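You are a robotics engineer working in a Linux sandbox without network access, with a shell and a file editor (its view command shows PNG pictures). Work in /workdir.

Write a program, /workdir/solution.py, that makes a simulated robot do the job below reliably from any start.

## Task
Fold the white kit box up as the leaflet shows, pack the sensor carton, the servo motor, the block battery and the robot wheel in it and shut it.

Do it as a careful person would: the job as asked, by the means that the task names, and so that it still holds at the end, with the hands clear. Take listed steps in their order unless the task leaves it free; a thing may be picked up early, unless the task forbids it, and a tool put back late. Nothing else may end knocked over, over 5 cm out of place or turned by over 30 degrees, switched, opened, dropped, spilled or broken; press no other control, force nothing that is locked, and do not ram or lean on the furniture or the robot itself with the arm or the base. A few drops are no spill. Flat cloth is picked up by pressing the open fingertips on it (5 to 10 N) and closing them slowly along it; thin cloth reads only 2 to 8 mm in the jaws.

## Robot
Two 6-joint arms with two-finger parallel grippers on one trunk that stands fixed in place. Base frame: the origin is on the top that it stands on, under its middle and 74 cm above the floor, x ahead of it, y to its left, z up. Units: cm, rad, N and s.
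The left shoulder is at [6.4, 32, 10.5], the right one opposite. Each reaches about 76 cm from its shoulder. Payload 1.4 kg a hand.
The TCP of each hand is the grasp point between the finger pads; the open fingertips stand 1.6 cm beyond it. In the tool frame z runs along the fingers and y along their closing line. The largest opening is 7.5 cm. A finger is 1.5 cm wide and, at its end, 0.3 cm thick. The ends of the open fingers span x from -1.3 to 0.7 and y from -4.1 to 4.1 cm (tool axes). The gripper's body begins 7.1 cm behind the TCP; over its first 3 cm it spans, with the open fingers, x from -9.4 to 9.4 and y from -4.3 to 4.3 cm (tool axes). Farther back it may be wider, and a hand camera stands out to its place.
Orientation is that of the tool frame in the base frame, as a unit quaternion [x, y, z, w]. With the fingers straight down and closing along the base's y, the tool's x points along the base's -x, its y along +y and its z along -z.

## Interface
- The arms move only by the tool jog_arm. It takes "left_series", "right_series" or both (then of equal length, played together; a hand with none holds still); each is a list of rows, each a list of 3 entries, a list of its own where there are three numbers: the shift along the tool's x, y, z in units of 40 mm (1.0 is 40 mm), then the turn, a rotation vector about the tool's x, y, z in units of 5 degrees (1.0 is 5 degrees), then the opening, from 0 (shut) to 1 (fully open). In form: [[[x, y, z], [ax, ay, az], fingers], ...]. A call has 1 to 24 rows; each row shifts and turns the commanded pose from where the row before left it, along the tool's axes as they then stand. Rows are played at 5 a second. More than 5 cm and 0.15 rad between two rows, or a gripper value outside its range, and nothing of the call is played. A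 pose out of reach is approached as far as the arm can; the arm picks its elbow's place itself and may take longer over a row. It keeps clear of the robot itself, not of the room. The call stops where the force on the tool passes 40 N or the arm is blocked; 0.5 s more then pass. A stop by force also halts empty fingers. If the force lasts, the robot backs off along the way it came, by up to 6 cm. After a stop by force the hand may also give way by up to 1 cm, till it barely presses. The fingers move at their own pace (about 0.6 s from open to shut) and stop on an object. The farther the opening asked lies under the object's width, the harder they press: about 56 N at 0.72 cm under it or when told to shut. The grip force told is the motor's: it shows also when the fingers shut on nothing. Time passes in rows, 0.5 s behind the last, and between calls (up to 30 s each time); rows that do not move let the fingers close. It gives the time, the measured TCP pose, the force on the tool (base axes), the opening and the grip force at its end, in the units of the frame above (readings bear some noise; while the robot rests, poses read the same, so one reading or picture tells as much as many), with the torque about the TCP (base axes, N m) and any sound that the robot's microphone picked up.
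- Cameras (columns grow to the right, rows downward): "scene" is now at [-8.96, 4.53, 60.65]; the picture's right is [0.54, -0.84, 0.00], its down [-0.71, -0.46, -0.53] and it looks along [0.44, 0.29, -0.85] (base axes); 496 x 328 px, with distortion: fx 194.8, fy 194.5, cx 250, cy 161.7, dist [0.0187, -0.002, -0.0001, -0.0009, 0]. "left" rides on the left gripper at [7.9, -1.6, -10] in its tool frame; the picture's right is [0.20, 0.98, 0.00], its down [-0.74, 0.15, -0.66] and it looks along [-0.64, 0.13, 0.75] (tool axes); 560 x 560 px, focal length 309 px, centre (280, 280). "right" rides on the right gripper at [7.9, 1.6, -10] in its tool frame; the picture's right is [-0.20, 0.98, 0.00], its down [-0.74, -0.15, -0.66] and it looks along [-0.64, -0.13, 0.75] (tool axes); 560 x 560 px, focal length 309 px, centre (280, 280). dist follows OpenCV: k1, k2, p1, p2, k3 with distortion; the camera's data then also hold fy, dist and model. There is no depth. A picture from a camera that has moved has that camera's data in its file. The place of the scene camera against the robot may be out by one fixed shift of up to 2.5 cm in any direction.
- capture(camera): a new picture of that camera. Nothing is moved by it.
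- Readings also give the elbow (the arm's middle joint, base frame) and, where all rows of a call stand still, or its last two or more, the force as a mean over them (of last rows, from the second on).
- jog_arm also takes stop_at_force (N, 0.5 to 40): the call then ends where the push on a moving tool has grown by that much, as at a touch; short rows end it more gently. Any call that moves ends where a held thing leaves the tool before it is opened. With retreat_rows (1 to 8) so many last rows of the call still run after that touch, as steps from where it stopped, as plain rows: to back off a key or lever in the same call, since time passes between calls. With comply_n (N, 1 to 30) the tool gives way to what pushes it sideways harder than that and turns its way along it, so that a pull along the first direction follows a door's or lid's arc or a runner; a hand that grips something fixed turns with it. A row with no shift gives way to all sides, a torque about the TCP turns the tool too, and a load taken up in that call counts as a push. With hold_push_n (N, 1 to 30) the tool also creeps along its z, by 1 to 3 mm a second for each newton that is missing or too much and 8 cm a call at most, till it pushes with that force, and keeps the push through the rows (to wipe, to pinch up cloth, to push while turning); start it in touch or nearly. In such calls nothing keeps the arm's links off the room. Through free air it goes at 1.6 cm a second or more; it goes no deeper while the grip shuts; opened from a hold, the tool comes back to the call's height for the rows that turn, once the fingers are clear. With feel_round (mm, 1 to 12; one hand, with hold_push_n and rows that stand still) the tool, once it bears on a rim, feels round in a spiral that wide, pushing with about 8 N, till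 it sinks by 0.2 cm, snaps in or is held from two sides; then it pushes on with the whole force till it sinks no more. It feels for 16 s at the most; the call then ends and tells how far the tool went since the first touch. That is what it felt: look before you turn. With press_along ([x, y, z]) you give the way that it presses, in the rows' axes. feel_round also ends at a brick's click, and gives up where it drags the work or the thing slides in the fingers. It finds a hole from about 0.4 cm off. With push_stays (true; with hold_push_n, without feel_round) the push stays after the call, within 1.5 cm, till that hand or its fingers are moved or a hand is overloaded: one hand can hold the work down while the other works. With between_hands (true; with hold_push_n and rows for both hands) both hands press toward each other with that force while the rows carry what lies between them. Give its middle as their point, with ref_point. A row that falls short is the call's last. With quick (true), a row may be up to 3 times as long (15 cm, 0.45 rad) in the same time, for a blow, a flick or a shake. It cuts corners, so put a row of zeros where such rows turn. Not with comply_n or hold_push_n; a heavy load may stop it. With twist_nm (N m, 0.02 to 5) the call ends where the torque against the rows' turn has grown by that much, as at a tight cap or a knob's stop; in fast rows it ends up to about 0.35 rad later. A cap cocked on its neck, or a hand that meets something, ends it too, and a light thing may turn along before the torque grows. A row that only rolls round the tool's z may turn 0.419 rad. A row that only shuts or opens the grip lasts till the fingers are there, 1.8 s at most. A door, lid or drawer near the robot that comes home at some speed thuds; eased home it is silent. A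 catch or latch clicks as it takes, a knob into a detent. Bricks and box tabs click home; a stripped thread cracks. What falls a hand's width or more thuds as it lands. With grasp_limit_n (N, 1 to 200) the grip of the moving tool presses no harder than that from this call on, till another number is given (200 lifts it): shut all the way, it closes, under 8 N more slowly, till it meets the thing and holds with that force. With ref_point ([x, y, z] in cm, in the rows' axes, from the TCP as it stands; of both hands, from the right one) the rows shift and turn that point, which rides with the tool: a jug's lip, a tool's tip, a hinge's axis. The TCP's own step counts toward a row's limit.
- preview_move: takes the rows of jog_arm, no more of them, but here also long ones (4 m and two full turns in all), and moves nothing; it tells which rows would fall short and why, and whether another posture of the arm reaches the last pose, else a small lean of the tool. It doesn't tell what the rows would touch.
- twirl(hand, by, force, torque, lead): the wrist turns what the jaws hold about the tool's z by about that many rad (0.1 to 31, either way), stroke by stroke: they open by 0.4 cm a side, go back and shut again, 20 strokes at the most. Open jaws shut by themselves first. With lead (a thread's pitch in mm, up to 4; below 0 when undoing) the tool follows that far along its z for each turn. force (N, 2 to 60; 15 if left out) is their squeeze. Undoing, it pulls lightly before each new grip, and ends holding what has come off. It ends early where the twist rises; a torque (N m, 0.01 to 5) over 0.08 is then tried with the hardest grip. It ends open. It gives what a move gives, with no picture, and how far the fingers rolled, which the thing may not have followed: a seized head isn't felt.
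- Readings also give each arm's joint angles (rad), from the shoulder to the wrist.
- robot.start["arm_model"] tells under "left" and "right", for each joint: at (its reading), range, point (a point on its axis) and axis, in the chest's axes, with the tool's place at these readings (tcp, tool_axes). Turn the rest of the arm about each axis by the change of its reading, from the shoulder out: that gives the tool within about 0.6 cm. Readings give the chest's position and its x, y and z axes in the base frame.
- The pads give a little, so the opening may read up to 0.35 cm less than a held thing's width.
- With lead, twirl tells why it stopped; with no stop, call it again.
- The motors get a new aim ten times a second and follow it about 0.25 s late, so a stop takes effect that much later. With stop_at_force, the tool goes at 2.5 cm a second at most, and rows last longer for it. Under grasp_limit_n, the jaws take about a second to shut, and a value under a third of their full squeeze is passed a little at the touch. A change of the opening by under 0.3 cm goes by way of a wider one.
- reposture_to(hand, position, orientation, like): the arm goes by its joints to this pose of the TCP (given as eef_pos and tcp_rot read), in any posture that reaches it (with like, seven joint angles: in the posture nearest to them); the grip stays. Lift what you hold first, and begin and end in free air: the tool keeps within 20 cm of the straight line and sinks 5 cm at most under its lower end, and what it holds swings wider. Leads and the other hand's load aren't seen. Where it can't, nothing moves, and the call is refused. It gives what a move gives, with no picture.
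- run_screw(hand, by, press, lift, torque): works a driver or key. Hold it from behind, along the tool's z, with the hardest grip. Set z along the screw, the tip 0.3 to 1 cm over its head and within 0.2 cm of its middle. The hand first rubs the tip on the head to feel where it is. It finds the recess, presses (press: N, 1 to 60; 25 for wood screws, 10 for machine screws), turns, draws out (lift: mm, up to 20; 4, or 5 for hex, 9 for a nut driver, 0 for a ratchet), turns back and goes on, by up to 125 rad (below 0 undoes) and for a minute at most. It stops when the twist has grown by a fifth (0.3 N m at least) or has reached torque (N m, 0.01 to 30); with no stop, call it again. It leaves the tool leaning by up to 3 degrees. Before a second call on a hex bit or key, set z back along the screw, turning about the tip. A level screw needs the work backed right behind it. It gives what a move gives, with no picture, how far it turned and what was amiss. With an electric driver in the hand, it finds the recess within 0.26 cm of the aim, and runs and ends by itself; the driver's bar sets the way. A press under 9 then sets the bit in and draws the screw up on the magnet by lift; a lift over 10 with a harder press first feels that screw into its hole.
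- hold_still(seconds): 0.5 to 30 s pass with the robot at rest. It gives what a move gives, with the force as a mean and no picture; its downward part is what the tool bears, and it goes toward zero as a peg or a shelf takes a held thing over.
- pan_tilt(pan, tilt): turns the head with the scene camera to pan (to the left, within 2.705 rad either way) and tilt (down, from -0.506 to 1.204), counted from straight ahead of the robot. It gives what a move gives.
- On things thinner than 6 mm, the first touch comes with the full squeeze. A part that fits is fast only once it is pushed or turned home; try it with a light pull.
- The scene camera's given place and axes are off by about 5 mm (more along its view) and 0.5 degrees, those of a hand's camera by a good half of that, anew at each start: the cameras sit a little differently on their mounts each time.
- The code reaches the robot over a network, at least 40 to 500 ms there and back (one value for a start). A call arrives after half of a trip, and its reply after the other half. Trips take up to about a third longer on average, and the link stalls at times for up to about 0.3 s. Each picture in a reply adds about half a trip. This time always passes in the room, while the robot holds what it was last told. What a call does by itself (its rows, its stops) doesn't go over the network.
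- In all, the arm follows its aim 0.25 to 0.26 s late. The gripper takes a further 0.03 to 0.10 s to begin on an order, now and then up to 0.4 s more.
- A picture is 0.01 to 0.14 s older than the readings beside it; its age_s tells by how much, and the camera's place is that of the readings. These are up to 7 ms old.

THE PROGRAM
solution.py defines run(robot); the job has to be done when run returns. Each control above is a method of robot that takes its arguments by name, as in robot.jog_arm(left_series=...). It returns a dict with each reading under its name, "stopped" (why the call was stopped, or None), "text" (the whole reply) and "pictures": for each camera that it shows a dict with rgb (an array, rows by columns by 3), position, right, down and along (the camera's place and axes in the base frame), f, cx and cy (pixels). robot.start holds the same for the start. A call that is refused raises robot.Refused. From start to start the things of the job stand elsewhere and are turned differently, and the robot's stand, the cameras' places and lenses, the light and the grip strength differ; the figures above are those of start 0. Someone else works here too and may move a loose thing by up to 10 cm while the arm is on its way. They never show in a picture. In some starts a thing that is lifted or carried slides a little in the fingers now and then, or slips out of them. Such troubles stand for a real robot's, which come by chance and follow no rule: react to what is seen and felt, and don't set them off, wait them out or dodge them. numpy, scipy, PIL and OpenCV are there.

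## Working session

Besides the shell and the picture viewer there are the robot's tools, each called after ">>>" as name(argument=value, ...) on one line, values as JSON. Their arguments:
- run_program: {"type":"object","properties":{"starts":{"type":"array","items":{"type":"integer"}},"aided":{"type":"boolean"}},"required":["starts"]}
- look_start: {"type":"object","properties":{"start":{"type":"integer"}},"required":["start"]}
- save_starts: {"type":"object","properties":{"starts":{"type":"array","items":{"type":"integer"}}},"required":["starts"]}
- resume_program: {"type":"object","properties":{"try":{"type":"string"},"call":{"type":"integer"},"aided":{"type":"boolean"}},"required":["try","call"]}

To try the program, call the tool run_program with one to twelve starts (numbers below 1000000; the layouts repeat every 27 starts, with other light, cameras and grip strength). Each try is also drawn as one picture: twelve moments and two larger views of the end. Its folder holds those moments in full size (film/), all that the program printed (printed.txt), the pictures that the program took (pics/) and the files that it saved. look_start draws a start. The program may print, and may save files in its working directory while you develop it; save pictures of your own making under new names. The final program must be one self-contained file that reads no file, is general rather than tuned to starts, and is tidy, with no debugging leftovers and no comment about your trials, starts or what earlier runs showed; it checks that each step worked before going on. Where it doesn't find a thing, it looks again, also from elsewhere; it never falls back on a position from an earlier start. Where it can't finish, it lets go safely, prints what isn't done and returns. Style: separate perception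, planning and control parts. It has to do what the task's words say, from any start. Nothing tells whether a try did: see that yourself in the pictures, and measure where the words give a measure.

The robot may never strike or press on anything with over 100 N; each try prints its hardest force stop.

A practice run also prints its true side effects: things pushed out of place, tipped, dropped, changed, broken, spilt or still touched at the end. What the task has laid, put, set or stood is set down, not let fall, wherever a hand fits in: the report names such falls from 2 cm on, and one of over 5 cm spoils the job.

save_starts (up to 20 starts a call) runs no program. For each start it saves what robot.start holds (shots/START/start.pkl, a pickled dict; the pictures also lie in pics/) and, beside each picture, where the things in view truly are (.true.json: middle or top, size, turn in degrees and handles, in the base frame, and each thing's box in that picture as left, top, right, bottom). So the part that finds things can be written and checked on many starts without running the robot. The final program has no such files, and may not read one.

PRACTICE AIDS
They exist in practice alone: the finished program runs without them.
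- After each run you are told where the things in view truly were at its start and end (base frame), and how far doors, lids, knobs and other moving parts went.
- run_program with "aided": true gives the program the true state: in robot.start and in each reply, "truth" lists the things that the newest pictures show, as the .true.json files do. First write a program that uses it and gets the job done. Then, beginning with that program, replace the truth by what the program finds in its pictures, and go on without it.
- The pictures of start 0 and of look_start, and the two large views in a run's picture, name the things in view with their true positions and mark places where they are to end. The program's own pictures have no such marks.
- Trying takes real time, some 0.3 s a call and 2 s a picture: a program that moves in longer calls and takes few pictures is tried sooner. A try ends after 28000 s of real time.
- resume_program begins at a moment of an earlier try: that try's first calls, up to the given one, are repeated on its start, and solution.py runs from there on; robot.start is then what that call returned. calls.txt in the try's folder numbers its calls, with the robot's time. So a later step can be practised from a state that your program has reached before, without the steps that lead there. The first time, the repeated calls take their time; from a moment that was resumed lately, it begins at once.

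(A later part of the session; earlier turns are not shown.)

```bash
cd /workdir; cat src/c_zplanner.py src/d_control.py src/e_job.py
```

```text
class Planner:
    """Chooses the hand and the way to do a fold, and where the other hand holds the box down meanwhile."""

    ENOUGH, LEAST, MOST_GIVE = 1.5, 0.3, 0.33
    HOLD_SPOTS = {'bottom': itertools.product((-4, 0, 4), (-5, 0, 5)),
                  'front wall': itertools.product((9,), (-4, 0, 4)),
                  'back wall': itertools.product((-9,), (-4, 0, 4)),
                  'lid': itertools.product((-13.5, -17.5, -21), (-4.5, 0, 4.5))}
    HOLD_SPOTS = {name: np.array([(u, v, CARD) for u, v in spots]) for name, spots in HOLD_SPOTS.items()}
    HOLD_LEANS = [0 * X] + [size * level(way) for size in (15, 30, 42) for way in range(0, 360, 30)]

    def __init__(self, estimate, room):
        self.estimate, self.room = estimate, room
        self.hold_axes = np.array([hanging(level(yaw), lean) for lean in self.HOLD_LEANS for yaw in range(0, 360, 45)])

    def reach(self, hand, tcp, axes, force):
        """For tool poses in the box frame: the joints' angles, their aims under the load, and their margin."""
        heading = self.estimate.heading
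        q, margin = inverse(hand, self.estimate.origin + tcp @ heading.T, heading @ axes)
        points, joint_axes, p, _ = arm_chain(hand, q)
        torques = np.stack([(np.cross(a, p - c) * (force @ heading.T)).sum(-1) for c, a in zip(points, joint_axes)], -1)
        aim = q + torques / 100 / JOINT_STIFFNESS
        slack = np.min([aim - JOINT_MIN, JOINT_MAX - aim, 5 * (self.MOST_GIVE - abs(aim - q))], (0, -1))
        return np.stack([q, aim]), 10 * np.minimum(margin, slack)

    def space(self, hand, q, opening, panels, skip):
        """The room that the arm has at these angles and aims, and the balls that it then fills."""
        centres, radii = arm_balls(hand, q, opening)
        return np.min([self.room.fixed_clearance(centres[0, :, BLADE_BALLS:], radii[BLADE_BALLS:]),
                       body_clearance(hand, centres, radii).min(0),
                       self.room.box_clearance(centres[0, :, skip:], radii[skip:], panels)], 0), centres, radii

    def ways(self, paths, still, hands=HANDS):
        """The ways in which a hand can follow one of these paths, best first: worth, hand, option, balls."""
        stops, ends = [stop for *_, path in paths for stop in path], np.cumsum([len(path) for *_, path in paths])
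        tcp, axes, opening, force = (np.array([getattr(stop, key) for stop in stops]) for key in ('tcp', 'axes', 'opening', 'force'))
        panels, found = raised_panels([still]), []
        for hand in hands:
            q, margin = self.reach(hand, tcp, axes, force)
            for (cost, option, _), a, b in zip(paths, np.r_[0, ends], ends):
                if margin[a:b].min() > self.LEAST:
                    gaps, centres, radii = self.space(hand, q[:, a:b], opening[a:b], panels, BLADE_BALLS)
                    safety = min(margin[a:b].min(), gaps.min(), self.ENOUGH)
                    if safety > self.LEAST:
                        found.append((safety - cost, hand, option, (np.vstack(centres[:, ::2]), radii)))
        return sorted(found, key=lambda way: -way[0])

    def holds(self, hand, task):
        """All ways for a hand to press on these flat panels, best first: worth, places, axes and balls."""
        spots = np.vstack([self.HOLD_SPOTS[name] for name in task.hold_on])
        spots = spots[self.room.table_margin(self.estimate.origin + spots @ self.estimate.heading.T) > 2.5]
        places, axes = np.repeat(spots, len(self.hold_axes), 0), np.tile(self.hold_axes, (len(spots), 1, 1))
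        q, margin = self.reach(hand, places - axes @ fingertip(0, 0), axes, -task.hold_force * Z)
        margin = np.minimum(margin, self.reach(hand, places - axes @ fingertip(0, 0) + (6 - CARD) * Z, axes, 0 * Z)[1])
        ok = margin > self.LEAST
        places, axes = places[ok], axes[ok]
        gaps, centres, radii = self.space(hand, q[:, ok], 0.0, raised_panels(task.states), 0)
        safety = np.min([margin[ok], gaps, centres[0, :, TIP_BALLS:BLADE_BALLS, 2].min(1) - 0.7], 0)
        worth = np.minimum(safety, self.ENOUGH) - 0.8 * (1 + axes[:, 2, 2]) - 0.03 * np.linalg.norm(places - task.near, axis=1)
        order = [i for i in np.argsort(-worth) if safety[i] > self.LEAST]
        return worth[order], places[order], axes[order], (np.concatenate(centres[:, order, BLADE_BALLS:-4], 1), np.tile(radii[BLADE_BALLS:-4], 2))

    def with_holder(self, ways, task):
        """The best of these ways together with a place for the other hand."""
        best, holds = (-np.inf, None), {}
        for worth, hand, option, (centres, radii) in ways:
            if OTHER[hand] not in holds:
                holds[OTHER[hand]] = self.holds(OTHER[hand], task)
            value, places, axes, (held, sizes) = holds[OTHER[hand]]
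            swept = centres[:, BLADE_BALLS:-4].reshape(-1, 3), np.tile(radii[BLADE_BALLS:-4], len(centres))
            hopeful = np.flatnonzero(worth + value > best[0] + 0.05)
            thick, heavy = swept[1] > 3, sizes > 3
            coarse = mutual_clearance((held[hopeful][:, heavy], sizes[heavy]), (swept[0][thick][::3], swept[1][thick][::3]))
            for chunk in np.array_split(hopeful[coarse > 1.3], max(1, (coarse > 1.3).sum() // 30)):
                if not len(chunk) or worth + value[chunk[0]] < best[0] + 0.05:
                    break
                gap = mutual_clearance((held[chunk], sizes), swept) - 1.3
                total = np.where(gap > 0, worth + value[chunk] + np.minimum(gap / 1.5 - self.ENOUGH, 0), -np.inf)
                i = chunk[total.argmax()]
                if total.max() > best[0]:
                    best = total.max(), (hand, option, Stop(places[i], axes[i], 0.0, force=-task.hold_force * Z))
        return best

    def choose(self, task, hands=HANDS):
        """The worth of the best way to do a task, and that way: hand, option and the other hand's hold."""
        if any(self.room.table_margin(self.estimate.origin + self.estimate.heading @ point) < 1.5 for point in task.backed):
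            return -np.inf, None
        ways = self.ways(task.paths, task.still, hands)
        if task.hold_on:
            return self.with_holder(ways, task)
        return (ways[0][0], (*ways[0][1:3], None)) if ways else (-np.inf, None)

    def worth_at(self, pose, tasks):
        """How well each of these tasks goes with the box at this pose, up to the first that does not go."""
        estimate = copy.copy(self.estimate)
        estimate.x = np.r_[estimate.x[:36], pose]
        planner, worths = copy.copy(self), []
        planner.estimate, planner.room = estimate, copy.copy(self.room)
        planner.room.estimate = estimate
        for task in tasks:
            worth = planner.choose(task)[0] - self.ENOUGH * bool(task.hold_on)
            if worth < task.least_worth:
                break
            worths.append(worth)
        return worths


class Moves:
    """The poses on the table to which the box can be slid from where it is, and the ways there."""

    AXES = np.arange(12, 39, 2), np.arange(-34, 35, 2), np.radians(np.arange(0, 360, 10))
    SWEET_SPOT = np.array([26, 0])

    def __init__(self, estimate, room):
        self.room, self.now, self.poses = room, estimate.x[36:].copy(), np.stack(np.meshgrid(*self.AXES, indexing='ij'), -1).reshape(-1, 3)
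        placed = fold(estimate.angles)
        rim = np.vstack([np.linspace(panel.outline, np.roll(panel.outline, 1, 0), 4)[1:].reshape(-1, 2) @ placed[name][0][:, :2].T + placed[name][1]
                         for name, panel in PANELS.items()])
        rim = rim[np.unique((rim / [2, 2, 6]).round(), axis=0, return_index=True)[1]]
        things, feet = (gaps.min(-1) for gaps in room.card_room(self.placed(rim)))
        self.footing = room.table_margin(self.placed(PANELS['bottom'].outline @ np.eye(2, 3))).min(-1)
        self.free = (things > 2) & (feet > 0.5) & (self.footing > 1)
        toll = 1 + 15 * np.maximum(2 - things, 0) + 2 * np.maximum(1.5 - feet, 0) + 2 * np.maximum(-1 - self.footing, 0)
        toll += np.maximum(np.hypot(self.poses[:, 0] - 24, self.poses[:, 1] / 2.2) - 9, 0) / 2
        index = np.arange(len(self.poses)).reshape([len(axis) for axis in self.AXES])
        links = []
        for step in itertools.product((-1, 0, 1), repeat=3):
            a, b = index.ravel(), np.roll(index, step, (0, 1, 2)).ravel()
            length = self.apart(self.poses[a], self.poses[b])
            links.append(np.c_[length * (toll[a] + toll[b]) / 2, a, b][length < 5])
        cost, a, b = np.vstack(links).T
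        self.cost, self.before = dijkstra(coo_matrix((cost, (a.astype(int), b.astype(int)))), return_predecessors=True,
                                          indices=self.apart(self.poses, self.now).argmin())

    @staticmethod
    def apart(a, b):
        return np.hypot(np.linalg.norm((a - b)[..., :2], axis=-1), 24 * np.sin((a - b)[..., 2] / 2))

    def placed(self, points):
        return points @ np.swapaxes(turn(Z, self.poses[:, 2]), 1, 2) + (self.poses * [1, 1, 0])[:, None]

    def promising(self, tasks):
        """Well spread poses, those first that bring the work between the arms at the least effort."""
        work = self.placed(np.mean([task.near for task in tasks], 0)[None])[:, 0, :2]
        facing = turn(Z, self.poses[:, 2]) @ np.mean([task.facing for task in tasks], 0)
        cost = np.linalg.norm((work - self.SWEET_SPOT) / [4, 8], axis=1) - 2 * facing[:, 0] + self.cost / 60
        backed = [point for task in tasks for point in task.backed]
        cost[~self.free | (self.room.table_margin(self.placed(np.array([0 * X] + backed))).min(1) < 2.5)] = np.inf
        while np.isfinite(cost.min()):
            best = cost.argmin()
            yield best
            distance = self.apart(self.poses, self.poses[best])
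            cost += np.where(distance < 3, np.inf, 1.5 * np.exp(-(distance / 7) ** 2))

    def way_to(self, goal):
        """The poses on the way to a goal, in the box's present frame."""
        nodes = [goal]
        while self.before[nodes[-1]] >= 0:
            nodes.append(self.before[nodes[-1]])
        way = np.vstack([self.now, self.poses[nodes[-2::-1] or [goal]]]) - self.now
        way[:, 2] = np.unwrap(way[:, 2])
        way[1:-1] = (way[:-2] + way[1:-1] + way[2:]) / 3
        return way[1:] @ turn(Z, self.now[2])


# ======================================================================================================
# Control
# ======================================================================================================

class Blocked(Exception):
    pass


class Arms:
    """Drives both arms to true poses, making up for the give and the friction of their joints."""

    def __init__(self, robot, estimate):
        self.robot, self.estimate, self.reading, self.sounds = robot, estimate, robot.start, []
        self.aim = {hand: self.joints(hand) for hand in HANDS}
        self.goal = dict(self.aim)
        self.lead = {hand: np.zeros(6) for hand in HANDS}
        self.opening = {hand: min(self.width(hand), FULL_OPENING) for hand in HANDS}
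        self.grip_limit = {hand: 200 for hand in HANDS}

    def read_pose(self, hand):
        return np.array(self.reading[hand + '_eef_pos']), Rotation.from_quat(self.reading[hand + '_tcp_rot']).as_matrix()

    def joints(self, hand):
        return inverse(hand, *self.read_pose(hand))[0]

    def width(self, hand):
        return float(self.reading[hand + '_gripper_width'])

    def pose(self, hand):
        return self.estimate.true_pose(hand, self.joints(hand))

    def push(self, hand, at):
        """The force that the hand exerts at a place, give or take the joints' friction."""
        J = jacobian(hand, self.joints(hand), at)[:3] / 100
        weights = 1 / (JOINT_LAG * JOINT_STIFFNESS)
        torques = (self.aim[hand] - self.joints(hand)) * JOINT_STIFFNESS
        return np.linalg.lstsq(J.T * weights[:, None], torques * weights, rcond=None)[0]

    def aims_for(self, hand, stops):
        aims = []
        for stop in stops:
            q = self.estimate.joints_for(hand, stop.tcp, stop.axes)
            self.lead[hand] = np.clip(self.lead[hand] + 3 * (q - self.goal[hand]), -JOINT_LAG, JOINT_LAG)
            self.goal[hand] = q
            load = jacobian(hand, q, stop.place)[:3].T @ stop.force / 100
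            aims.append((q + self.lead[hand] + load / JOINT_STIFFNESS, stop.opening))
        return aims

    def follow(self, paths, grip_limit=None):
        """Plays a path of stops, five a second, for one hand or for both together."""
        self.play({hand: self.aims_for(hand, stops) for hand, stops in paths.items()}, grip_limit)

    def travel(self, hand, waypoints, opening):
        """Goes through free air by way of these joint angles."""
        self.lead[hand] = np.clip(3 * (waypoints[-1] - ([self.goal[hand]] + waypoints)[-2]), -JOINT_LAG, JOINT_LAG)
        self.goal[hand] = waypoints[-1]
        self.play({hand: [(q, opening) for q in waypoints[:-1] + [waypoints[-1] + self.lead[hand]]]})

    def settle(self, hand, tolerance=0.12):
        """Works off what the joints' friction has left between the hand and its last stop."""
        for _ in range(3):
            error = self.goal[hand] - self.joints(hand)
            each = jacobian(hand, self.goal[hand], forward(hand, self.goal[hand])[0])[:3] * error
            if np.linalg.norm(each.sum(1)) < tolerance:
                return
            pulling = self.aim[hand] - self.joints(hand)
            lead = np.where(pulling * error > 0, np.clip(pulling, -1.5 * JOINT_LAG, 1.5 * JOINT_LAG), 0)
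            lead = np.sign(error) * np.maximum(abs(lead), JOINT_LAG)
            self.lead[hand] = np.where(np.linalg.norm(each, axis=0) > tolerance / 3, lead, self.aim[hand] - self.goal[hand])
            self.play({hand: [(self.goal[hand] + self.lead[hand], self.opening[hand])]})

    def rows_for(self, hand, aims):
        poses = [forward(hand, q) for q in [self.aim[hand]] + [q for q, _ in aims]]
        return [[((b - a) @ R / 4).tolist(), (to_rotvec(R.T @ S) / np.radians(5)).tolist(), float(np.clip(opening / FULL_OPENING, 0, 1))]
                for (a, R), (b, S), (_, opening) in zip(poses, poses[1:], aims)]

    def play(self, aims, grip_limit=None):
        count = max(map(len, aims.values()))
        last, fine = dict(self.aim), {hand: [] for hand in aims}
        for i in range(count):
            step = {hand: path[min(i, len(path) - 1)] for hand, path in aims.items()}
            n = max(rows_needed(hand, last[hand], q) for hand, (q, _) in step.items())
            for hand, (q, opening) in step.items():
                fine[hand] += [(last[hand] + (q - last[hand]) * (k + 1) / n, opening) for k in range(n)]
                last[hand] = q
        for i in range(0, max(map(len, fine.values())), 24):
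            part = {hand: path[i:i + 24] for hand, path in fine.items()}
            options = {hand + '_series': self.rows_for(hand, path) for hand, path in part.items()}
            if grip_limit is not None:
                options['grasp_limit_n'] = grip_limit
            self.reading = self.robot.jog_arm(**options)
            self.sounds += [str(value) for key, value in self.reading.items() if 'sound' in key]
            trouble = None
            for hand, path in part.items():
                self.aim[hand], self.opening[hand] = path[-1]
                short = [key for key in self.reading if key.startswith(hand) and 'out of reach' in key]
                if self.reading['stopped'] or short:
                    self.aim[hand] = self.goal[hand] = self.joints(hand)
                    trouble = self.reading['stopped'] or short[0]
            if trouble:
                raise Blocked(trouble)

    def wait(self, seconds):
        self.reading = self.robot.hold_still(seconds=seconds)


def rows_needed(hand, a, b):
    for n in itertools.count(1):
        p, R = forward(hand, np.linspace(a, b, n + 1))
        cosines = (np.einsum('nij,nij->n', R[1:], R[:-1]) - 1) / 2
        if np.linalg.norm(np.diff(p, axis=0), axis=1).max() < 4.5 and cosines.min() > np.cos(0.145):
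            return n


# ======================================================================================================
# The job
# ======================================================================================================

class Failed(Exception):
    pass


CAMERA_PLACE = {hand: np.array([7.9, -1.6 * s, -10]) for hand, s in SIDE.items()}
CAMERA_AXES = {hand: Rotation.from_matrix(np.array([[0.2 * s, 0.98, 0], [-0.74, 0.15 * s, -0.66], [-0.64, 0.13 * s, 0.75]]).T).as_matrix()
               for hand, s in SIDE.items()}
PARKED = np.array([-0.1, -0.1, 1.6, 1.2, 1.57, 0])


class Job:
    def __init__(self, robot):
        self.robot, self.estimate = robot, Estimate()
        self.arms, self.room = Arms(robot, self.estimate), Room(self.estimate)
        self.planner = Planner(self.estimate, self.room)
        self.holding = {}

    @property
    def angles(self):
        return self.estimate.angles

    def note(self, tag, hand=None):
        pass

    # --- looking ---

    def balls(self, hand):
        return arm_balls(hand, self.arms.joints(hand), self.arms.width(hand))

    def look(self, hand):
        view, q = View(self.robot.capture(camera=hand)['pictures'][hand]), self.arms.joints(hand)
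        self.estimate.correct(view, hand, q)
        hide_own_hand(view, *self.arms.pose(hand), self.arms.width(hand))
        view.hide_balls(*self.balls(OTHER[hand]))
        self.view = view
        return self.estimate.fit_box(view, hand, q)

    # --- moving ---

    def on_box(self, stops):
        return [stop.seen_from(self.estimate.origin, self.estimate.heading) for stop in stops]

    def here(self, hand):
        p, R = self.estimate.true_pose(hand, self.arms.goal[hand])
        heading = self.estimate.heading
        return Stop((p - self.estimate.origin) @ heading, heading.T @ R, self.arms.opening[hand], np.zeros(3))

    def follow(self, hand, stops, grip_limit=None):
        self.arms.follow({hand: self.on_box(stops)}, grip_limit)

    def glide(self, hand, stops, step=1.5):
        self.follow(hand, through([self.here(hand)] + stops, step))

    def go_to(self, hand, q, opening):
        self.let_go(hand)
        for _ in range(2):
            way = self.room.route(hand, self.arms.goal[hand], q, max(opening, self.arms.width(hand)), self.balls(OTHER[hand]))
            if way is not None:
                return self.arms.travel(hand, way, opening)
            if OTHER[hand] in self.holding or q is PARKED:
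                break
            self.park(OTHER[hand])
        raise Blocked(f'no free way for the {hand} arm')

    def fly(self, hand, stop):
        stop, = self.on_box([stop])
        self.go_to(hand, self.estimate.joints_for(hand, stop.tcp, stop.axes), stop.opening)

    def park(self, hand):
        if np.abs(PARKED - self.arms.goal[hand]).max() > 0.01:
            self.go_to(hand, PARKED, self.arms.opening[hand])

    def hold(self, hand, stop):
        now = self.holding.get(hand)
        if now is None or not np.allclose(now.tcp, stop.tcp) or not np.allclose(now.axes, stop.axes):
            self.let_go(OTHER[hand])
            self.park(OTHER[hand])
            self.fly(hand, from_above(stop, 6))
            self.glide(hand, [stop.but(force=np.zeros(3)).shifted(0.7 * Z), stop.but(force=np.zeros(3)), stop])
        elif not np.allclose(now.force, stop.force):
            self.follow(hand, between(now, stop))
        self.holding[hand] = stop

    def let_go(self, hand):
        stop = self.holding.pop(hand, None)
        if stop is not None:
            self.follow(hand, through([stop, stop.but(force=np.zeros(3)), from_above(stop, 6)], 2))

    def begin(self, task):
        """Picks a hand and an option for a task, sets the other hand, and brings the first one to the card."""
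        worth, choice = self.planner.choose(task)
        if choice is None:
            raise Failed('the hands do not reach it')
        hand, option, hold = choice
        self.choice = worth, hand, option
        if hold is None:
            self.let_go(hand)
            self.park(OTHER[hand])
        else:
            self.hold(OTHER[hand], hold)
        approach, *legs = task.legs(*option)
        self.fly(hand, approach[0])
        self.look(hand)
        self.glide(hand, approach)
        self.arms.settle(hand)
        self.note('ready', hand)
        return hand, legs

    def end(self, hand, leave, expected):
        self.follow(hand, leave, 200)
        self.estimate.box_may_have_moved(0.3, 0.01)
        for name, (angle, spread) in expected.items():
            self.estimate.expect(name, angle, spread)
        self.look(hand)
        self.note('left', hand)

    def slide(self, way):
        """Slides the box along a way, or along as much of it as one grip allows."""
        for count in np.unique(np.linspace(len(way), 1, 7).astype(int))[::-1]:
            task = Slide(self.angles, way[:count])
            if self.planner.choose(task)[0] > -0.3:
                break
        hand, (grip, carry, leave) = self.begin(task)
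        self.follow(hand, grip, 40)
        self.note('gripped', hand)
        self.follow(hand, carry)
        self.follow(hand, leave, 200)
        self.estimate.x[36:] += self.estimate.heading @ task.poses[-1]
        self.estimate.box_may_have_moved(0.6, 0.04)
        self.look(hand)
        self.note('slid', hand)

    def make_room(self, tasks):
        """Slides the box to where the first of these tasks, and as many as can be of the next ones, can be done."""
        if self.planner.worth_at(self.estimate.x[36:], tasks[:1]):
            return
        moves, best = Moves(self.estimate, self.room), (0, None)
        for tried, node in enumerate(itertools.islice(moves.promising(tasks), 60)):
            worths = self.planner.worth_at(moves.poses[node], tasks)
            merit = len(worths) + min(worths, default=0) / 2
            best = max(best, (merit, node), key=lambda pair: pair[0])
            if best[0] > len(tasks) + 0.25 - tried / 15 and best[1] is not None:
                break
        goal = best[1]
        self.note('goal %s %.1f %d' % (goal and moves.poses[goal] * [1, 1, 57.3], best[0], tried))
        if goal is None:
            raise Failed('there is no place on the table where the hands reach it')
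        for _ in range(6):
            self.slide(moves.way_to(goal))
            moves = Moves(self.estimate, self.room)
            if moves.apart(moves.now, moves.poses[goal]) < 1.5:
                return

    # --- folding ---

    def lift_edge(self, name):
        task = EdgeLift(self.angles, name)
        hand, (down, touch, lift, leave) = self.begin(task)
        self.follow(hand, down)
        self.follow(hand, touch, 20)
        self.note('touch', hand)
        self.follow(hand, lift)
        self.note('lifted', hand)
        self.end(hand, leave, {hinge: (13 / len(task.hinges), 8) for hinge in task.hinges})

    def overbend(self, name, end, hold_on, seconds):
        hand, (arc, leave) = self.begin(Overbend(self.angles, name, end, hold_on))
        self.follow(hand, arc)
        self.note('bent', hand)
        if seconds:
            self.arms.wait(seconds)
            self.note('held', hand)
        self.end(hand, leave, {name: (0.58 * end, 12)})

    def fold_ear(self, name, end=170):
        hand, (arc, leave) = self.begin(EarFold(self.angles, name, end))
        self.follow(hand, arc)
        self.note('bent', hand)
        self.end(hand, leave, {name: (0.52 * end, 12), ('side', name[1]): (self.angles['side', name[1]], 6)})

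    def roll_front(self):
        hand, (arc, shut, leave) = self.begin(FrontRoll(self.angles))
        self.follow(hand, arc)
        self.note('bent', hand)
        self.follow(hand, shut, 25)
        self.note('shut', hand)
        self.end(hand, leave, {name: (90, 3) for name in ('front wall', 'wall top', 'inner wall')})

    def lift_lid(self):
        hand, (grip, lift, leave) = self.begin(LidLift(self.angles))
        self.follow(hand, grip, 15)
        self.follow(hand, lift)
        self.note('bent', hand)
        self.end(hand, leave, {'back wall': (7, 5), 'lid': (4, 5)})

    def raise_back(self):
        hand, (arc, leave) = self.begin(LidSwing(self.angles, 120, ('bottom',)))
        self.follow(hand, arc)
        self.note('bent', hand)
        self.end(hand, leave, {'back wall': (42, 10), 'lid': (20, 10)})
```

```bash
cd /workdir; cat dev/harness.py; cat exp/p5.py exp/p6.py exp/q3.py; cat tools/resume.py mim/go.py
```

```text
# ---------------------------------------------------------------- development harness
import pickle, time
np.set_printoptions(precision=2, suppress=True, linewidth=170)
RESUME = None
SHORT = {'bottom': 'b', 'front wall': 'FW', 'wall top': 'WT', 'inner wall': 'IW', 'back wall': 'BW', 'lid': 'LID', 'flap': 'FL'}
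TRUE = {'front wall': 'front wall', 'wall top': 'wall top', 'inner wall': 'inner wall', 'back wall': 'back wall', 'lid': 'lid', 'flap': 'lid flap'}
for s_, n_ in ((1, 'right'), (-1, 'left')):
    for k_, t_, a_ in (('side', 'side', 'S'), ('front ear', 'front ear', 'fe'), ('back ear', 'back ear', 'be'), ('wing', 'lid wing', 'W')):
        TRUE[k_, s_] = n_ + ' ' + t_; SHORT[k_, s_] = a_ + '+-'[s_ < 0]

class Rec:
    def __init__(self, robot):
        self.r = robot; self.start = robot.start; self.Refused = robot.Refused; self.log = [('start', {}, dict(robot.start))]; self.states = {}
    def __getattr__(self, n):
        def f(**k):
            out = getattr(self.r, n)(**k); self.log.append((n, k, dict(out)))
            for key in out:
                if 'out of reach' in key or 'sound' in key: print('  !', key, out[key])
            return out
        return f

class Dev(Job):
    CHEAT = True; CONTACTS = 0; VIEW = (20, 25, (0, 0, 3), 44); SHOW = ()
    def __init__(self, robot, sim=None):
        Job.__init__(self, robot); self.sim = sim; self.E = self.estimate; self.mem = {}; self.ims = []; self.shown = {}; self.seen = {}; self.choice = None
        if RESUME:
            st = pickle.loads(bytes.fromhex(RESUME)); vars(self.E).update(st['E']); vars(self.arms).update(st['arms']); self.mem = st['mem']
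            self.holding = {h: Stop(**v) for h, v in st.get('holding', {}).items()}
        if 'solids' in self.mem: pass
        elif not sim or hasattr(sim, 'truth'):
            self.mem['solids'] = {}
            for n, t in (sim.truth if sim else self.things()).items():
                if n in ('kit tray', 'kit box leaflet'):
                    a, b = t['size'][:2]; R = turn(Z, np.radians(t['yaw'])); c = np.array([*t['centre'][:2], 0])
                    self.mem['solids'][n] = [c + R @ [i * a / 2, j * b / 2 * (1 if z == 0 or n == 'kit tray' else .1), z] for i in (1, -1) for j in (1, -1) for z in (0, 2.4 if n == 'kit tray' else 26.5)]
        self.room.solids = {n: Solid(c) for n, c in self.mem.get('solids', {}).items()}
        self.room.walls = np.array([[0, -1, 45.]]); self.room.table_edges = np.array([[-1, 0, 47.]])
        if RESUME: pass
        elif sim: self.look('left')
        else:
            b = self.things()['white kit box']; self.E.place_box([*b['centre'][:2], np.radians(b['yaw'] - 90)], .5, .02)
    def mark(self, name):
        if self.sim: return
        self.robot.states[name] = (len(self.robot.log) - 1, pickle.dumps(dict(E={k: v for k, v in vars(self.E).items() if k != 'last_fit'}, mem=self.mem,
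            holding={h: vars(s) for h, s in self.holding.items()}, arms={k: v for k, v in vars(self.arms).items() if k not in ('robot', 'estimate', 'reading')})))
    def things(self): return {t['name'].replace('white kit box ', ''): t for t in self.robot.log[-1][2].get('truth', [])}
    def true_angles(self):
        if self.sim: A = self.sim.angles(); return {k: A[v] for k, v in TRUE.items()}
        T = self.things(); self.seen.update({k: T[v]['now'] for k, v in TRUE.items() if v in T}); return self.seen
    def look(self, hand):
        if self.sim:
            o, B = self.sim.true_box(); self.E.place_box([*o[:2], np.arctan2(B[1, 0], B[0, 0])], .1, .01); self.E.angles.update(self.true_angles())
            self.E.angle_spread = {k: 0.7 for k in HINGES}; return True
        before = {k: v for k, v in vars(self.E).items() if k != 'last_fit'}; before = pickle.dumps(before)
        ok = Job.look(self, hand); f = self.E.last_fit; T = self.true_angles()
        self.robot.states.setdefault('looks', []).append((len(self.robot.log) - 1, hand, before, dict(T)))
        off = ' '.join('%s%.0f~%.0f(%.0f)' % (SHORT[k], self.angles[k], self.E.angle_spread[k], a) for k, a in T.items() if abs(a - self.angles[k]) > 2.5)
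        if off or not ok: print('  look', hand[0], ok, f and (int(f['matched'].sum()), len(f['matched'])), off)
        if self.CHEAT: self.E.angles.update(T)
        return ok
    STEP = 0
    def follow(self, hand, stops, grip_limit=None):
        if not self.STEP or len(stops) < 14 or grip_limit: return Job.follow(self, hand, stops, grip_limit)
        for i in range(0, len(stops), self.STEP): Job.follow(self, hand, stops[i:i + self.STEP]); self.note('step', hand)
    def tip(self, hand, finger=0):
        p, R = self.arms.pose(hand); return (p + R @ fingertip(finger, self.arms.width(hand)) - self.E.origin) @ self.E.heading
    def note(self, tag, hand=None):
        out = '%-7s t%.0f ' % (tag, self.arms.reading['time'])
        if tag == 'ready' and self.choice:
            out += '[%.1f %s %s] ' % (self.choice[0], self.choice[1][0], ' '.join(str(np.round(o, 1)[:2] if isinstance(o, np.ndarray) else SHORT.get(o, o)) for o in self.choice[2]))
            for h, s in self.holding.items(): out += 'hold %s lean %.0f ' % (s.place[:2], np.degrees(np.arccos(-s.axes[2, 2])))
        elif hand:
            t = self.tip(hand); out += '%s F%s w%.2f ' % (t.round(1), (self.arms.push(hand, self.E.origin + self.E.heading @ t) @ self.E.heading).round(0), self.arms.width(hand))
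        if tag in ('touch', 'lifted'): out += '%s %s g%.0f ' % (self.tip(hand, 1).round(1), self.tip(hand, -1).round(1), self.arms.reading[hand + '_gripper_force'])
        A = dict(self.true_angles()); out += ' '.join('%s%.0f' % (SHORT[k] + '=', a) for k, a in A.items() if abs(a - self.shown.get(k, 0)) > 1.4)
        self.shown.update({k: a for k, a in A.items() if abs(a - self.shown.get(k, 0)) > 1.4})
        if self.sim:
            o, B = self.sim.true_box(); m = (o - self.E.origin) @ self.E.heading; a = np.degrees(to_rotvec(B @ self.E.heading.T))
            if np.abs(m).max() > .15 or np.abs(a).max() > 1: out += ' box %s %s' % (m.round(1), a.round(0))
            if self.sim.hits: out += ' HITS %s' % self.sim.hits; self.sim.hits = {}
            if self.CONTACTS: out += ' | ' + ', '.join('%s/%s %.0f' % (a, b, f) for (a, b), f in self.sim.contacts().items() if f > self.CONTACTS and 'table' not in a + b and 'bottom' not in a + b).replace('right', 'r').replace('left', 'l').replace('finger', 'f')
            if tag in self.SHOW: self.ims.append(self.sim.render(*self.VIEW, label=tag))
        elif 'white kit box' in self.things():
            b = self.things()['white kit box']; b = (b['centre'], b['yaw'], b['tilt'])
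            if b != self.shown.get('box'): out += ' box %s %s t%s' % b; self.shown['box'] = b
        print(out)
    def calibrate(self, hand, count=6):
        rng = np.random.default_rng(1); q = rng.uniform([-1.4, -.6, .9, -.3, .6, -1.9], [1.5, 1., 2.5, 1.45, 2.5, 1.9], (300000, 6)); p, R = forward(hand, q)
        eye = p + R @ CAMERA_PLACE[hand]; t = np.einsum('nij,ni->nj', R @ CAMERA_AXES[hand], self.E.origin - eye)
        ok = (p[:, 2] > 6) & (p[:, 2] < 14) & (R[:, 2, 2] < -.6) & (p[:, 0] > 8) & (p[:, 0] < 38) & (t[:, 2] > 5) & (abs(t[:, 0] / t[:, 2]) < .3) & (abs(t[:, 1] / t[:, 2] + .4) < .2) & (np.linalg.norm(t, axis=1) < 32)
        q, eye = q[ok][:400], eye[ok][:400]; ok = self.room.clearance(hand, q, 7.5, self.balls(OTHER[hand]), []) > 2.9; q, eye = q[ok][:150], eye[ok][:150]; H = [self.E.observation(hand, a, b) for a, b in zip(q, eye)]; P = self.E.covariance; N = np.diag(self.E.PICTURE_SPREAD ** 2) * 2
        T = np.vstack([self.E.observation(hand, a, forward(hand, a)[0])[:3] for a in q]); T = T.T @ T; chosen = []
        for _ in range(count):
            after = [P - P @ h.T @ np.linalg.solve(h @ P @ h.T + N, h @ P) for h in H]; i = int(np.argmin([(T * a).sum() for a in after])); P = after[i]; chosen.append(q[i])
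        greys = []
        for a in sorted(chosen, key=lambda a: a[5]):
            self.go_to(hand, a, 7.5); self.look(hand); greys.append(self.view.rgb.mean(2).astype(np.float32))
        v = View(self.robot.log[-1][2]['pictures'][hand]); e = camera_seat_error(np.percentile(greys, 70, axis=0).astype(np.float32), v, *self.arms.read_pose(hand)); print('seat', e)
        if e is not None: self.E.camera_seat[hand] = e

def run(robot):
    rec = Rec(robot)
    try: main(Dev(rec))
    finally:
        pickle.dump(rec.log, open('log.pkl', 'wb')); pickle.dump(rec.states, open('states.pkl', 'wb'))

def why(d, task, top=3):
    out = []; P = d.planner; panels = raised_panels([task.still])
    for cost, option, stops in task.paths:
        tcp, axes, opening, force = (np.array([getattr(s, k) for s in stops]) for k in ('tcp', 'axes', 'opening', 'force'))
        for hand in HANDS:
            q, m = P.reach(hand, tcp, axes, force); c, r = arm_balls(hand, q, opening); k = BLADE_BALLS
            g = [m, d.room.fixed_clearance(c[0, :, k:], r[k:]), body_clearance(hand, c, r).min(0), d.room.box_clearance(c[0, :, k:], r[k:], panels)]
            out.append((round(min(x.min() for x in g), 1), hand, option, [(round(float(x.min()), 1), int(x.argmin())) for x in g], len(stops), q[0, m.argmin()]))
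    for o in sorted(out, key=lambda o: -o[0])[:top]: print(*o)
SIM=dict(box=(25.6,-11.7,101),angles={'right side':70,'left side':84})
def ears(d,names):
    for i,n in enumerate(names):
        A=dict(d.angles); T=[]
        for m in names[i:]: T.append(EarFold(A,m)); A[m]=90
        d.make_room(T); d.fold_ear(n); d.mark(SHORT[n])
def main(d):
    d.overbend(('side',1),145,('bottom',),15); d.mark('sides')
    ears(d,[('front ear',-1),('front ear',1)]); ears(d,[('back ear',-1),('back ear',1)])
    d.make_room([EdgeLift(d.angles,'inner wall'),FrontRoll({**d.angles,'inner wall':11})])
    d.lift_edge('inner wall'); d.mark('IW'); d.make_room([FrontRoll(d.angles)]); d.STEP=4; d.roll_front(); d.mark('front')
SIM=dict(box=(28,-4,390),angles={'right side':81,'left side':84,'right front ear':85,'left front ear':85,'right back ear':85,'left back ear':85,'inner wall':10,'wall top':5})
def main(d):
    d.CONTACTS=.8
    d.STEP=3; d.SHOW=('step','shut'); d.VIEW=(90,5,(6,0,5),30); d.roll_front(); d.mark('front')
class Pinch(Task):
    options = [(abs(sway) / 30, (finger, sway)) for finger in (1, -1) for sway in (0, -10, 10, -20, 20)]
    def __init__(self, angles, name, inset, P, Fin, end=35):
        super().__init__(angles)
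        crease, self.out, self.length = LEAVES[name]
        self.inset, self.start, self.end, self.P, self.Fin = inset, angles[name], end, P, Fin
        self.anchor = self.near = np.array([*crease, CARD]) - self.inset * self.out
    def edge(self, angle):
        a = np.radians(angle)
        return np.array([self.inset + self.length * np.cos(a), self.length * np.sin(a)]) + CARD / 2 * np.array([np.sin(a), -1 - np.cos(a)])
    def legs(self, finger, sway):
        def stop(tilt, opening, press=0.0, share=0.0, asked=None, Fin=0):
            axes = turn(self.out, np.radians(sway)) @ frame(self.out * np.sin(tilt) - Z * np.cos(tilt), self.out * finger)
            b = finger * opening * share * Y
            return Stop(self.anchor + axes @ b, axes, opening if asked is None else asked, fingertip(-finger, opening) + b, -press * Z - Fin * self.out)
        flat = np.arctan2(-CARD, self.edge(self.start)[0]); P=self.P
        edges = [self.edge(angle) for angle in np.linspace(self.start, self.end, 13)]
        tilts = [np.arctan2(e[1], e[0]) for e in edges]; spans = [np.linalg.norm(e) for e in edges]
        wide = min(spans[0] + 0.55, FULL_OPENING)
        ready, seated, free = stop(flat, wide), flat - 0.012, stop(tilts[-1], min(spans[0] + 1, FULL_OPENING))
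        return [[ready.shifted(6 * Z), ready.shifted(0.6 * Z)], through([ready.shifted(0.6 * Z), ready, stop(seated, wide, P, 0.15)]),
                [stop(seated, spans[0], P, 0.15, 0, self.Fin)], [stop(tilt, span, P, 0, 0, self.Fin) for tilt, span in zip(tilts[1:], spans[1:])],
                [stop(tilts[-1], spans[-1] + more, press) for more, press in ((0.4, 25), (0.8, 18), (1.2, 10), (1.2, 4))] + [free.shifted(0.3 * Z), free.shifted(4 * Z)]]
def pinch(d,name,inset,P,Fin,G):
    task=Pinch(d.angles,name,inset,P,Fin); hand,(down,touch,lift,leave)=d.begin(task)
    d.follow(hand,down,200); f=d.choice[2][0]
    for i,s in enumerate([touch]+[lift[k:k+2] for k in range(0,12,2)]):
        d.follow(hand,s,G if i==0 else None); A=d.true_angles(); r=d.arms.reading; o=task.out
        a,b=[d.tip(hand,k)-task.anchor for k in (-f,f)]; F=np.array(r[hand+'_ft_force'])@d.E.heading
        print(i,'t%.0f w%.2f g%.0f pin %.2f %.2f tip %.2f %.2f F %.0f %.0f'%(r['time'],d.arms.width(hand),r[hand+'_gripper_force'],a@o,a[2],b@o,b[2],F@o,F[2]),A['wall top'],A[name])
        if i and A[name]<1: break
    d.end(hand,leave,{name:(12,8)})
def main(d):
    d.angles.update({('side',1):54,('front ear',1):0,('back ear',1):0})
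    pinch(d,'inner wall',2.5,32,4,20)
    d.STEP=3; EdgeLift.hold_force=30; d.lift_edge(('wing',1),('lid',),20,40)
# usage: resume.py RUNDIR MARK -> patches solution.py with the state at that mark
import sys,pickle,glob
d=glob.glob(f'/workdir/runs/{sys.argv[1]}*')[0]; k,st=pickle.load(open(d+'/states.pkl','rb'))[sys.argv[2]]
total=len(open(d+'/calls.txt').read().strip().split('\n')); n=len(pickle.load(open(d+'/log.pkl','rb')))-1
s=open('/workdir/solution.py').read().replace('RESUME = None','RESUME = %r'%st.hex(),1)
open('/workdir/solution.py','w').write(s); print('try',d.split('/')[-1],'call',total-n+k)
# usage: go.py exp/file.py [python kwargs for Sim]
import os; os.environ["OMP_NUM_THREADS"]=os.environ["OPENBLAS_NUM_THREADS"]="1"
import sys,glob,traceback; sys.path[:0]=['/workdir/mim','/workdir/tools']
from sim import Sim; from mont import mont
src=''.join(open(f).read() for f in sorted(glob.glob('/workdir/src/[a-e]_*.py'))+['/workdir/dev/harness.py']+sys.argv[1].split(','))
open('/tmp/mimsrc.py','w').write(src); exec(compile(src,'/tmp/mimsrc.py','exec'))
for kw in sys.argv[2:] or ['']:
    kw=eval('dict(%s)'%kw); ARG=kw.pop('arg',None); sim=Sim(**{**globals().get('SIM',{}),**kw}); d=Dev(Rec(sim),sim); print('---',kw,ARG)
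    try: main(d)
    except Exception: traceback.print_exc(limit=-2)
if d.ims: mont(d.ims,'/workdir/view/a.png',4,labels=['']*99)
```

View /workdir/start0/pics/000_scene.png

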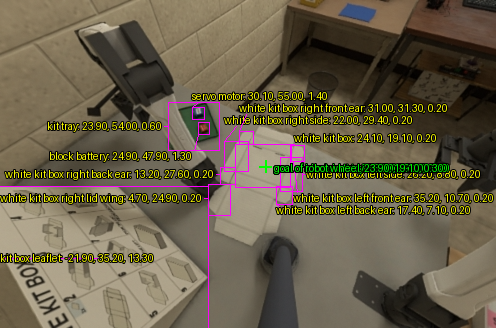

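```bash
cd /workdir; python3 - <<'E'
import re
p='src/c_shapes.py'; s=open(p).read()
s=s.replace("""    options = [(abs(sway) / 30, (finger, sway)) for finger in (1, -1) for sway in (0, -10, 10, -20, 20)]
    PRESS, SPAN = 32, 6.9
""","""    options = [(abs(sway) / 12, (finger, sway)) for finger in (1, -1) for sway in (0, -5, 5, -10, 10)]
    PRESS, SPAN = 32, 6.9
""")
s=s.replace("""            return Stop(self.anchor + axes @ between_tips, axes, 0.0 if shut else min(opening, FULL_OPENING),""",
"""            return Stop(self.anchor + axes @ between_tips, axes, spans[-1] - 1.2 if shut else min(opening, FULL_OPENING),""")
open(p,'w').write(s)
E
cat > exp/t.py <<'E'
SIM=dict(box=(25,0,90))
import json
def main(d):
    for k in range(27):
        T={t['name']:t for t in (lambda x: x if isinstance(x,list) else x['things'])(json.load(open(f'/workdir/shots/{k}/pics/000_scene.true.json')))}
        b=T['white kit box']; d.E.place_box([*b['centre'][:2],np.radians(b['yaw']-90)],.1,.01)
        out='%2d %s %4.0f '%(k,b['centre'][:2],b['yaw']-90)
        for n in (('side',1),('side',-1),'inner wall'):
            w,c=d.planner.choose(EdgeLift(d.angles,n)); out+=' | %s %5.1f %-14s'%(SHORT[n],w,c and (c[0][0],c[1]))
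            if n!='inner wall':
                w,c=d.planner.choose(Overbend({**d.angles,n:15},n,145,('bottom',))); out+=' ob %5.1f'%(w-1.5)
        print(out)
E
time python3 mim/go.py exp/t.py
```

```text
--- {} None
 0 [24.1, 19.1]   11  | S+  -inf None           ob  -0.8 | S-   1.5 ('l', (-1, 0)) ob   1.2 | IW   1.5 ('l', (1, 0)) 
 1 [24.1, 22.6]   55  | S+  -inf None           ob  -inf | S-   1.5 ('l', (-1, 0)) ob   0.8 | IW  -inf None          
 2 [20.0, 13.4]   64  | S+  -0.3 ('r', (1, -10)) ob  -inf | S-   1.5 ('l', (1, 0))  ob   1.0 | IW   0.2 ('l', (1, 5)) 
 3 [20.3, -14.5]  -17  | S+   1.5 ('r', (1, 0))  ob   1.1 | S-  -inf None           ob  -0.8 | IW  -inf None          
 4 [23.3, -20.7]   15  | S+   1.1 ('r', (1, 5))  ob   1.2 | S-   0.6 ('r', (-1, -5)) ob   0.9 | IW   0.4 ('r', (-1, -10))
 5 [24.1, -11.9]   -9  | S+   1.5 ('r', (1, 0))  ob   1.1 | S-  -inf None           ob   0.9 | IW   1.1 ('r', (-1, 5))
 6 [25.6, -11.7]   11  | S+   1.5 ('r', (1, 0))  ob   1.2 | S-   1.5 ('r', (-1, 0)) ob   1.1 | IW   1.3 ('r', (-1, 0))
 7 [17.5, -12.4]  -89  | S+   1.1 ('r', (-1, 0)) ob   0.6 | S-  -inf None           ob   0.0 | IW  -inf None          
 8 [21.5, 20.6]   17  | S+  -inf None           ob  -inf | S-   1.5 ('l', (-1, 0)) ob   1.2 | IW   0.6 ('l', (1, 0)) 
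 9 [15.2, -13.0]   11  | S+  -inf None           ob   0.8 | S-  -inf None           ob   0.6 | IW   0.7 ('r', (-1, 0))
10 [27.9, -19.7]   44  | S+   1.5 ('r', (1, 0))  ob   1.0 | S-   1.5 ('r', (-1, 0)) ob   0.8 | IW   0.7 ('r', (1, 10))
11 [20.4, -8.3] -115  | S+   1.5 ('r', (-1, 0)) ob   1.0 | S-   1.4 ('r', (1, 0))  ob  -inf | IW  -inf None          
12 [25.2, -14.5]  -13  | S+   1.5 ('r', (1, 0))  ob   1.1 | S-  -inf None           ob   0.9 | IW   1.1 ('r', (-1, 5))
13 [24.9, 15.0]  -32  | S+   1.5 ('l', (1, 0))  ob   0.9 | S-   1.5 ('l', (-1, 0)) ob   1.2 | IW  -inf None          
14 [25.7, 22.7]    3  | S+   0.7 ('l', (1, 5))  ob   0.1 | S-   1.5 ('l', (-1, 0)) ob   1.2 | IW   1.1 ('l', (1, 5)) 
15 [26.4, 17.6] -251  | S+  -inf None           ob   0.5 | S-   1.5 ('l', (1, 0))  ob   0.7 | IW  -inf None          
16 [18.5, -14.3]  -75  | S+   1.5 ('r', (-1, 0)) ob   0.8 | S-  -inf None           ob  -inf | IW  -inf None          
17 [17.2, -13.4]  -78  | S+   1.2 ('r', (-1, 0)) ob   0.8 | S-  -inf None           ob  -inf | IW  -inf None          
18 [23.9, 20.7]  -27  | S+   1.1 ('l', (1, 5))  ob   0.9 | S-   1.1 ('l', (-1, -5)) ob   1.2 | IW  -inf None          
19 [17.7, -11.5]  -53  | S+   1.5 ('r', (-1, 0)) ob   1.0 | S-  -0.5 ('l', (-1, 10)) ob  -inf | IW   1.1 ('r', (-1, -5))
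20 [27.1, 13.8]    0  | S+   1.0 ('l', (1, -5)) ob   0.9 | S-   1.5 ('l', (-1, 0)) ob   1.2 | IW   1.5 ('l', (1, 0)) 
21 [29.3, -23.4]   81  | S+  -inf None           ob   0.4 | S-   1.5 ('r', (-1, 0)) ob   0.6 | IW   0.7 ('r', (1, -10))
22 [23.5, -18.4]    0  | S+   1.5 ('r', (1, 0))  ob   1.2 | S-  -inf None           ob   0.9 | IW   1.5 ('r', (-1, 0))
23 [23.5, -15.9]   10  | S+   1.5 ('r', (1, 0))  ob   1.2 | S-  -0.1 ('r', (-1, -5)) ob   0.9 | IW   1.1 ('r', (-1, -5))
24 [27.3, -19.3]   26  | S+   1.5 ('r', (1, 0))  ob   1.2 | S-   1.5 ('r', (-1, 0)) ob   0.9 | IW  -inf None          
25 [16.9, -19.2]  -46  | S+  -inf None           ob   0.8 | S-  -inf None           ob  -inf | IW  -inf None          
26 [23.8, 19.9]    6  | S+  -inf None           ob  -0.3 | S-   1.5 ('l', (-1, 0)) ob   1.2 | IW   1.5 ('l', (1, 0)) 
real	1m5.585s
user	1m1.725s
sys	0m0.463s
```

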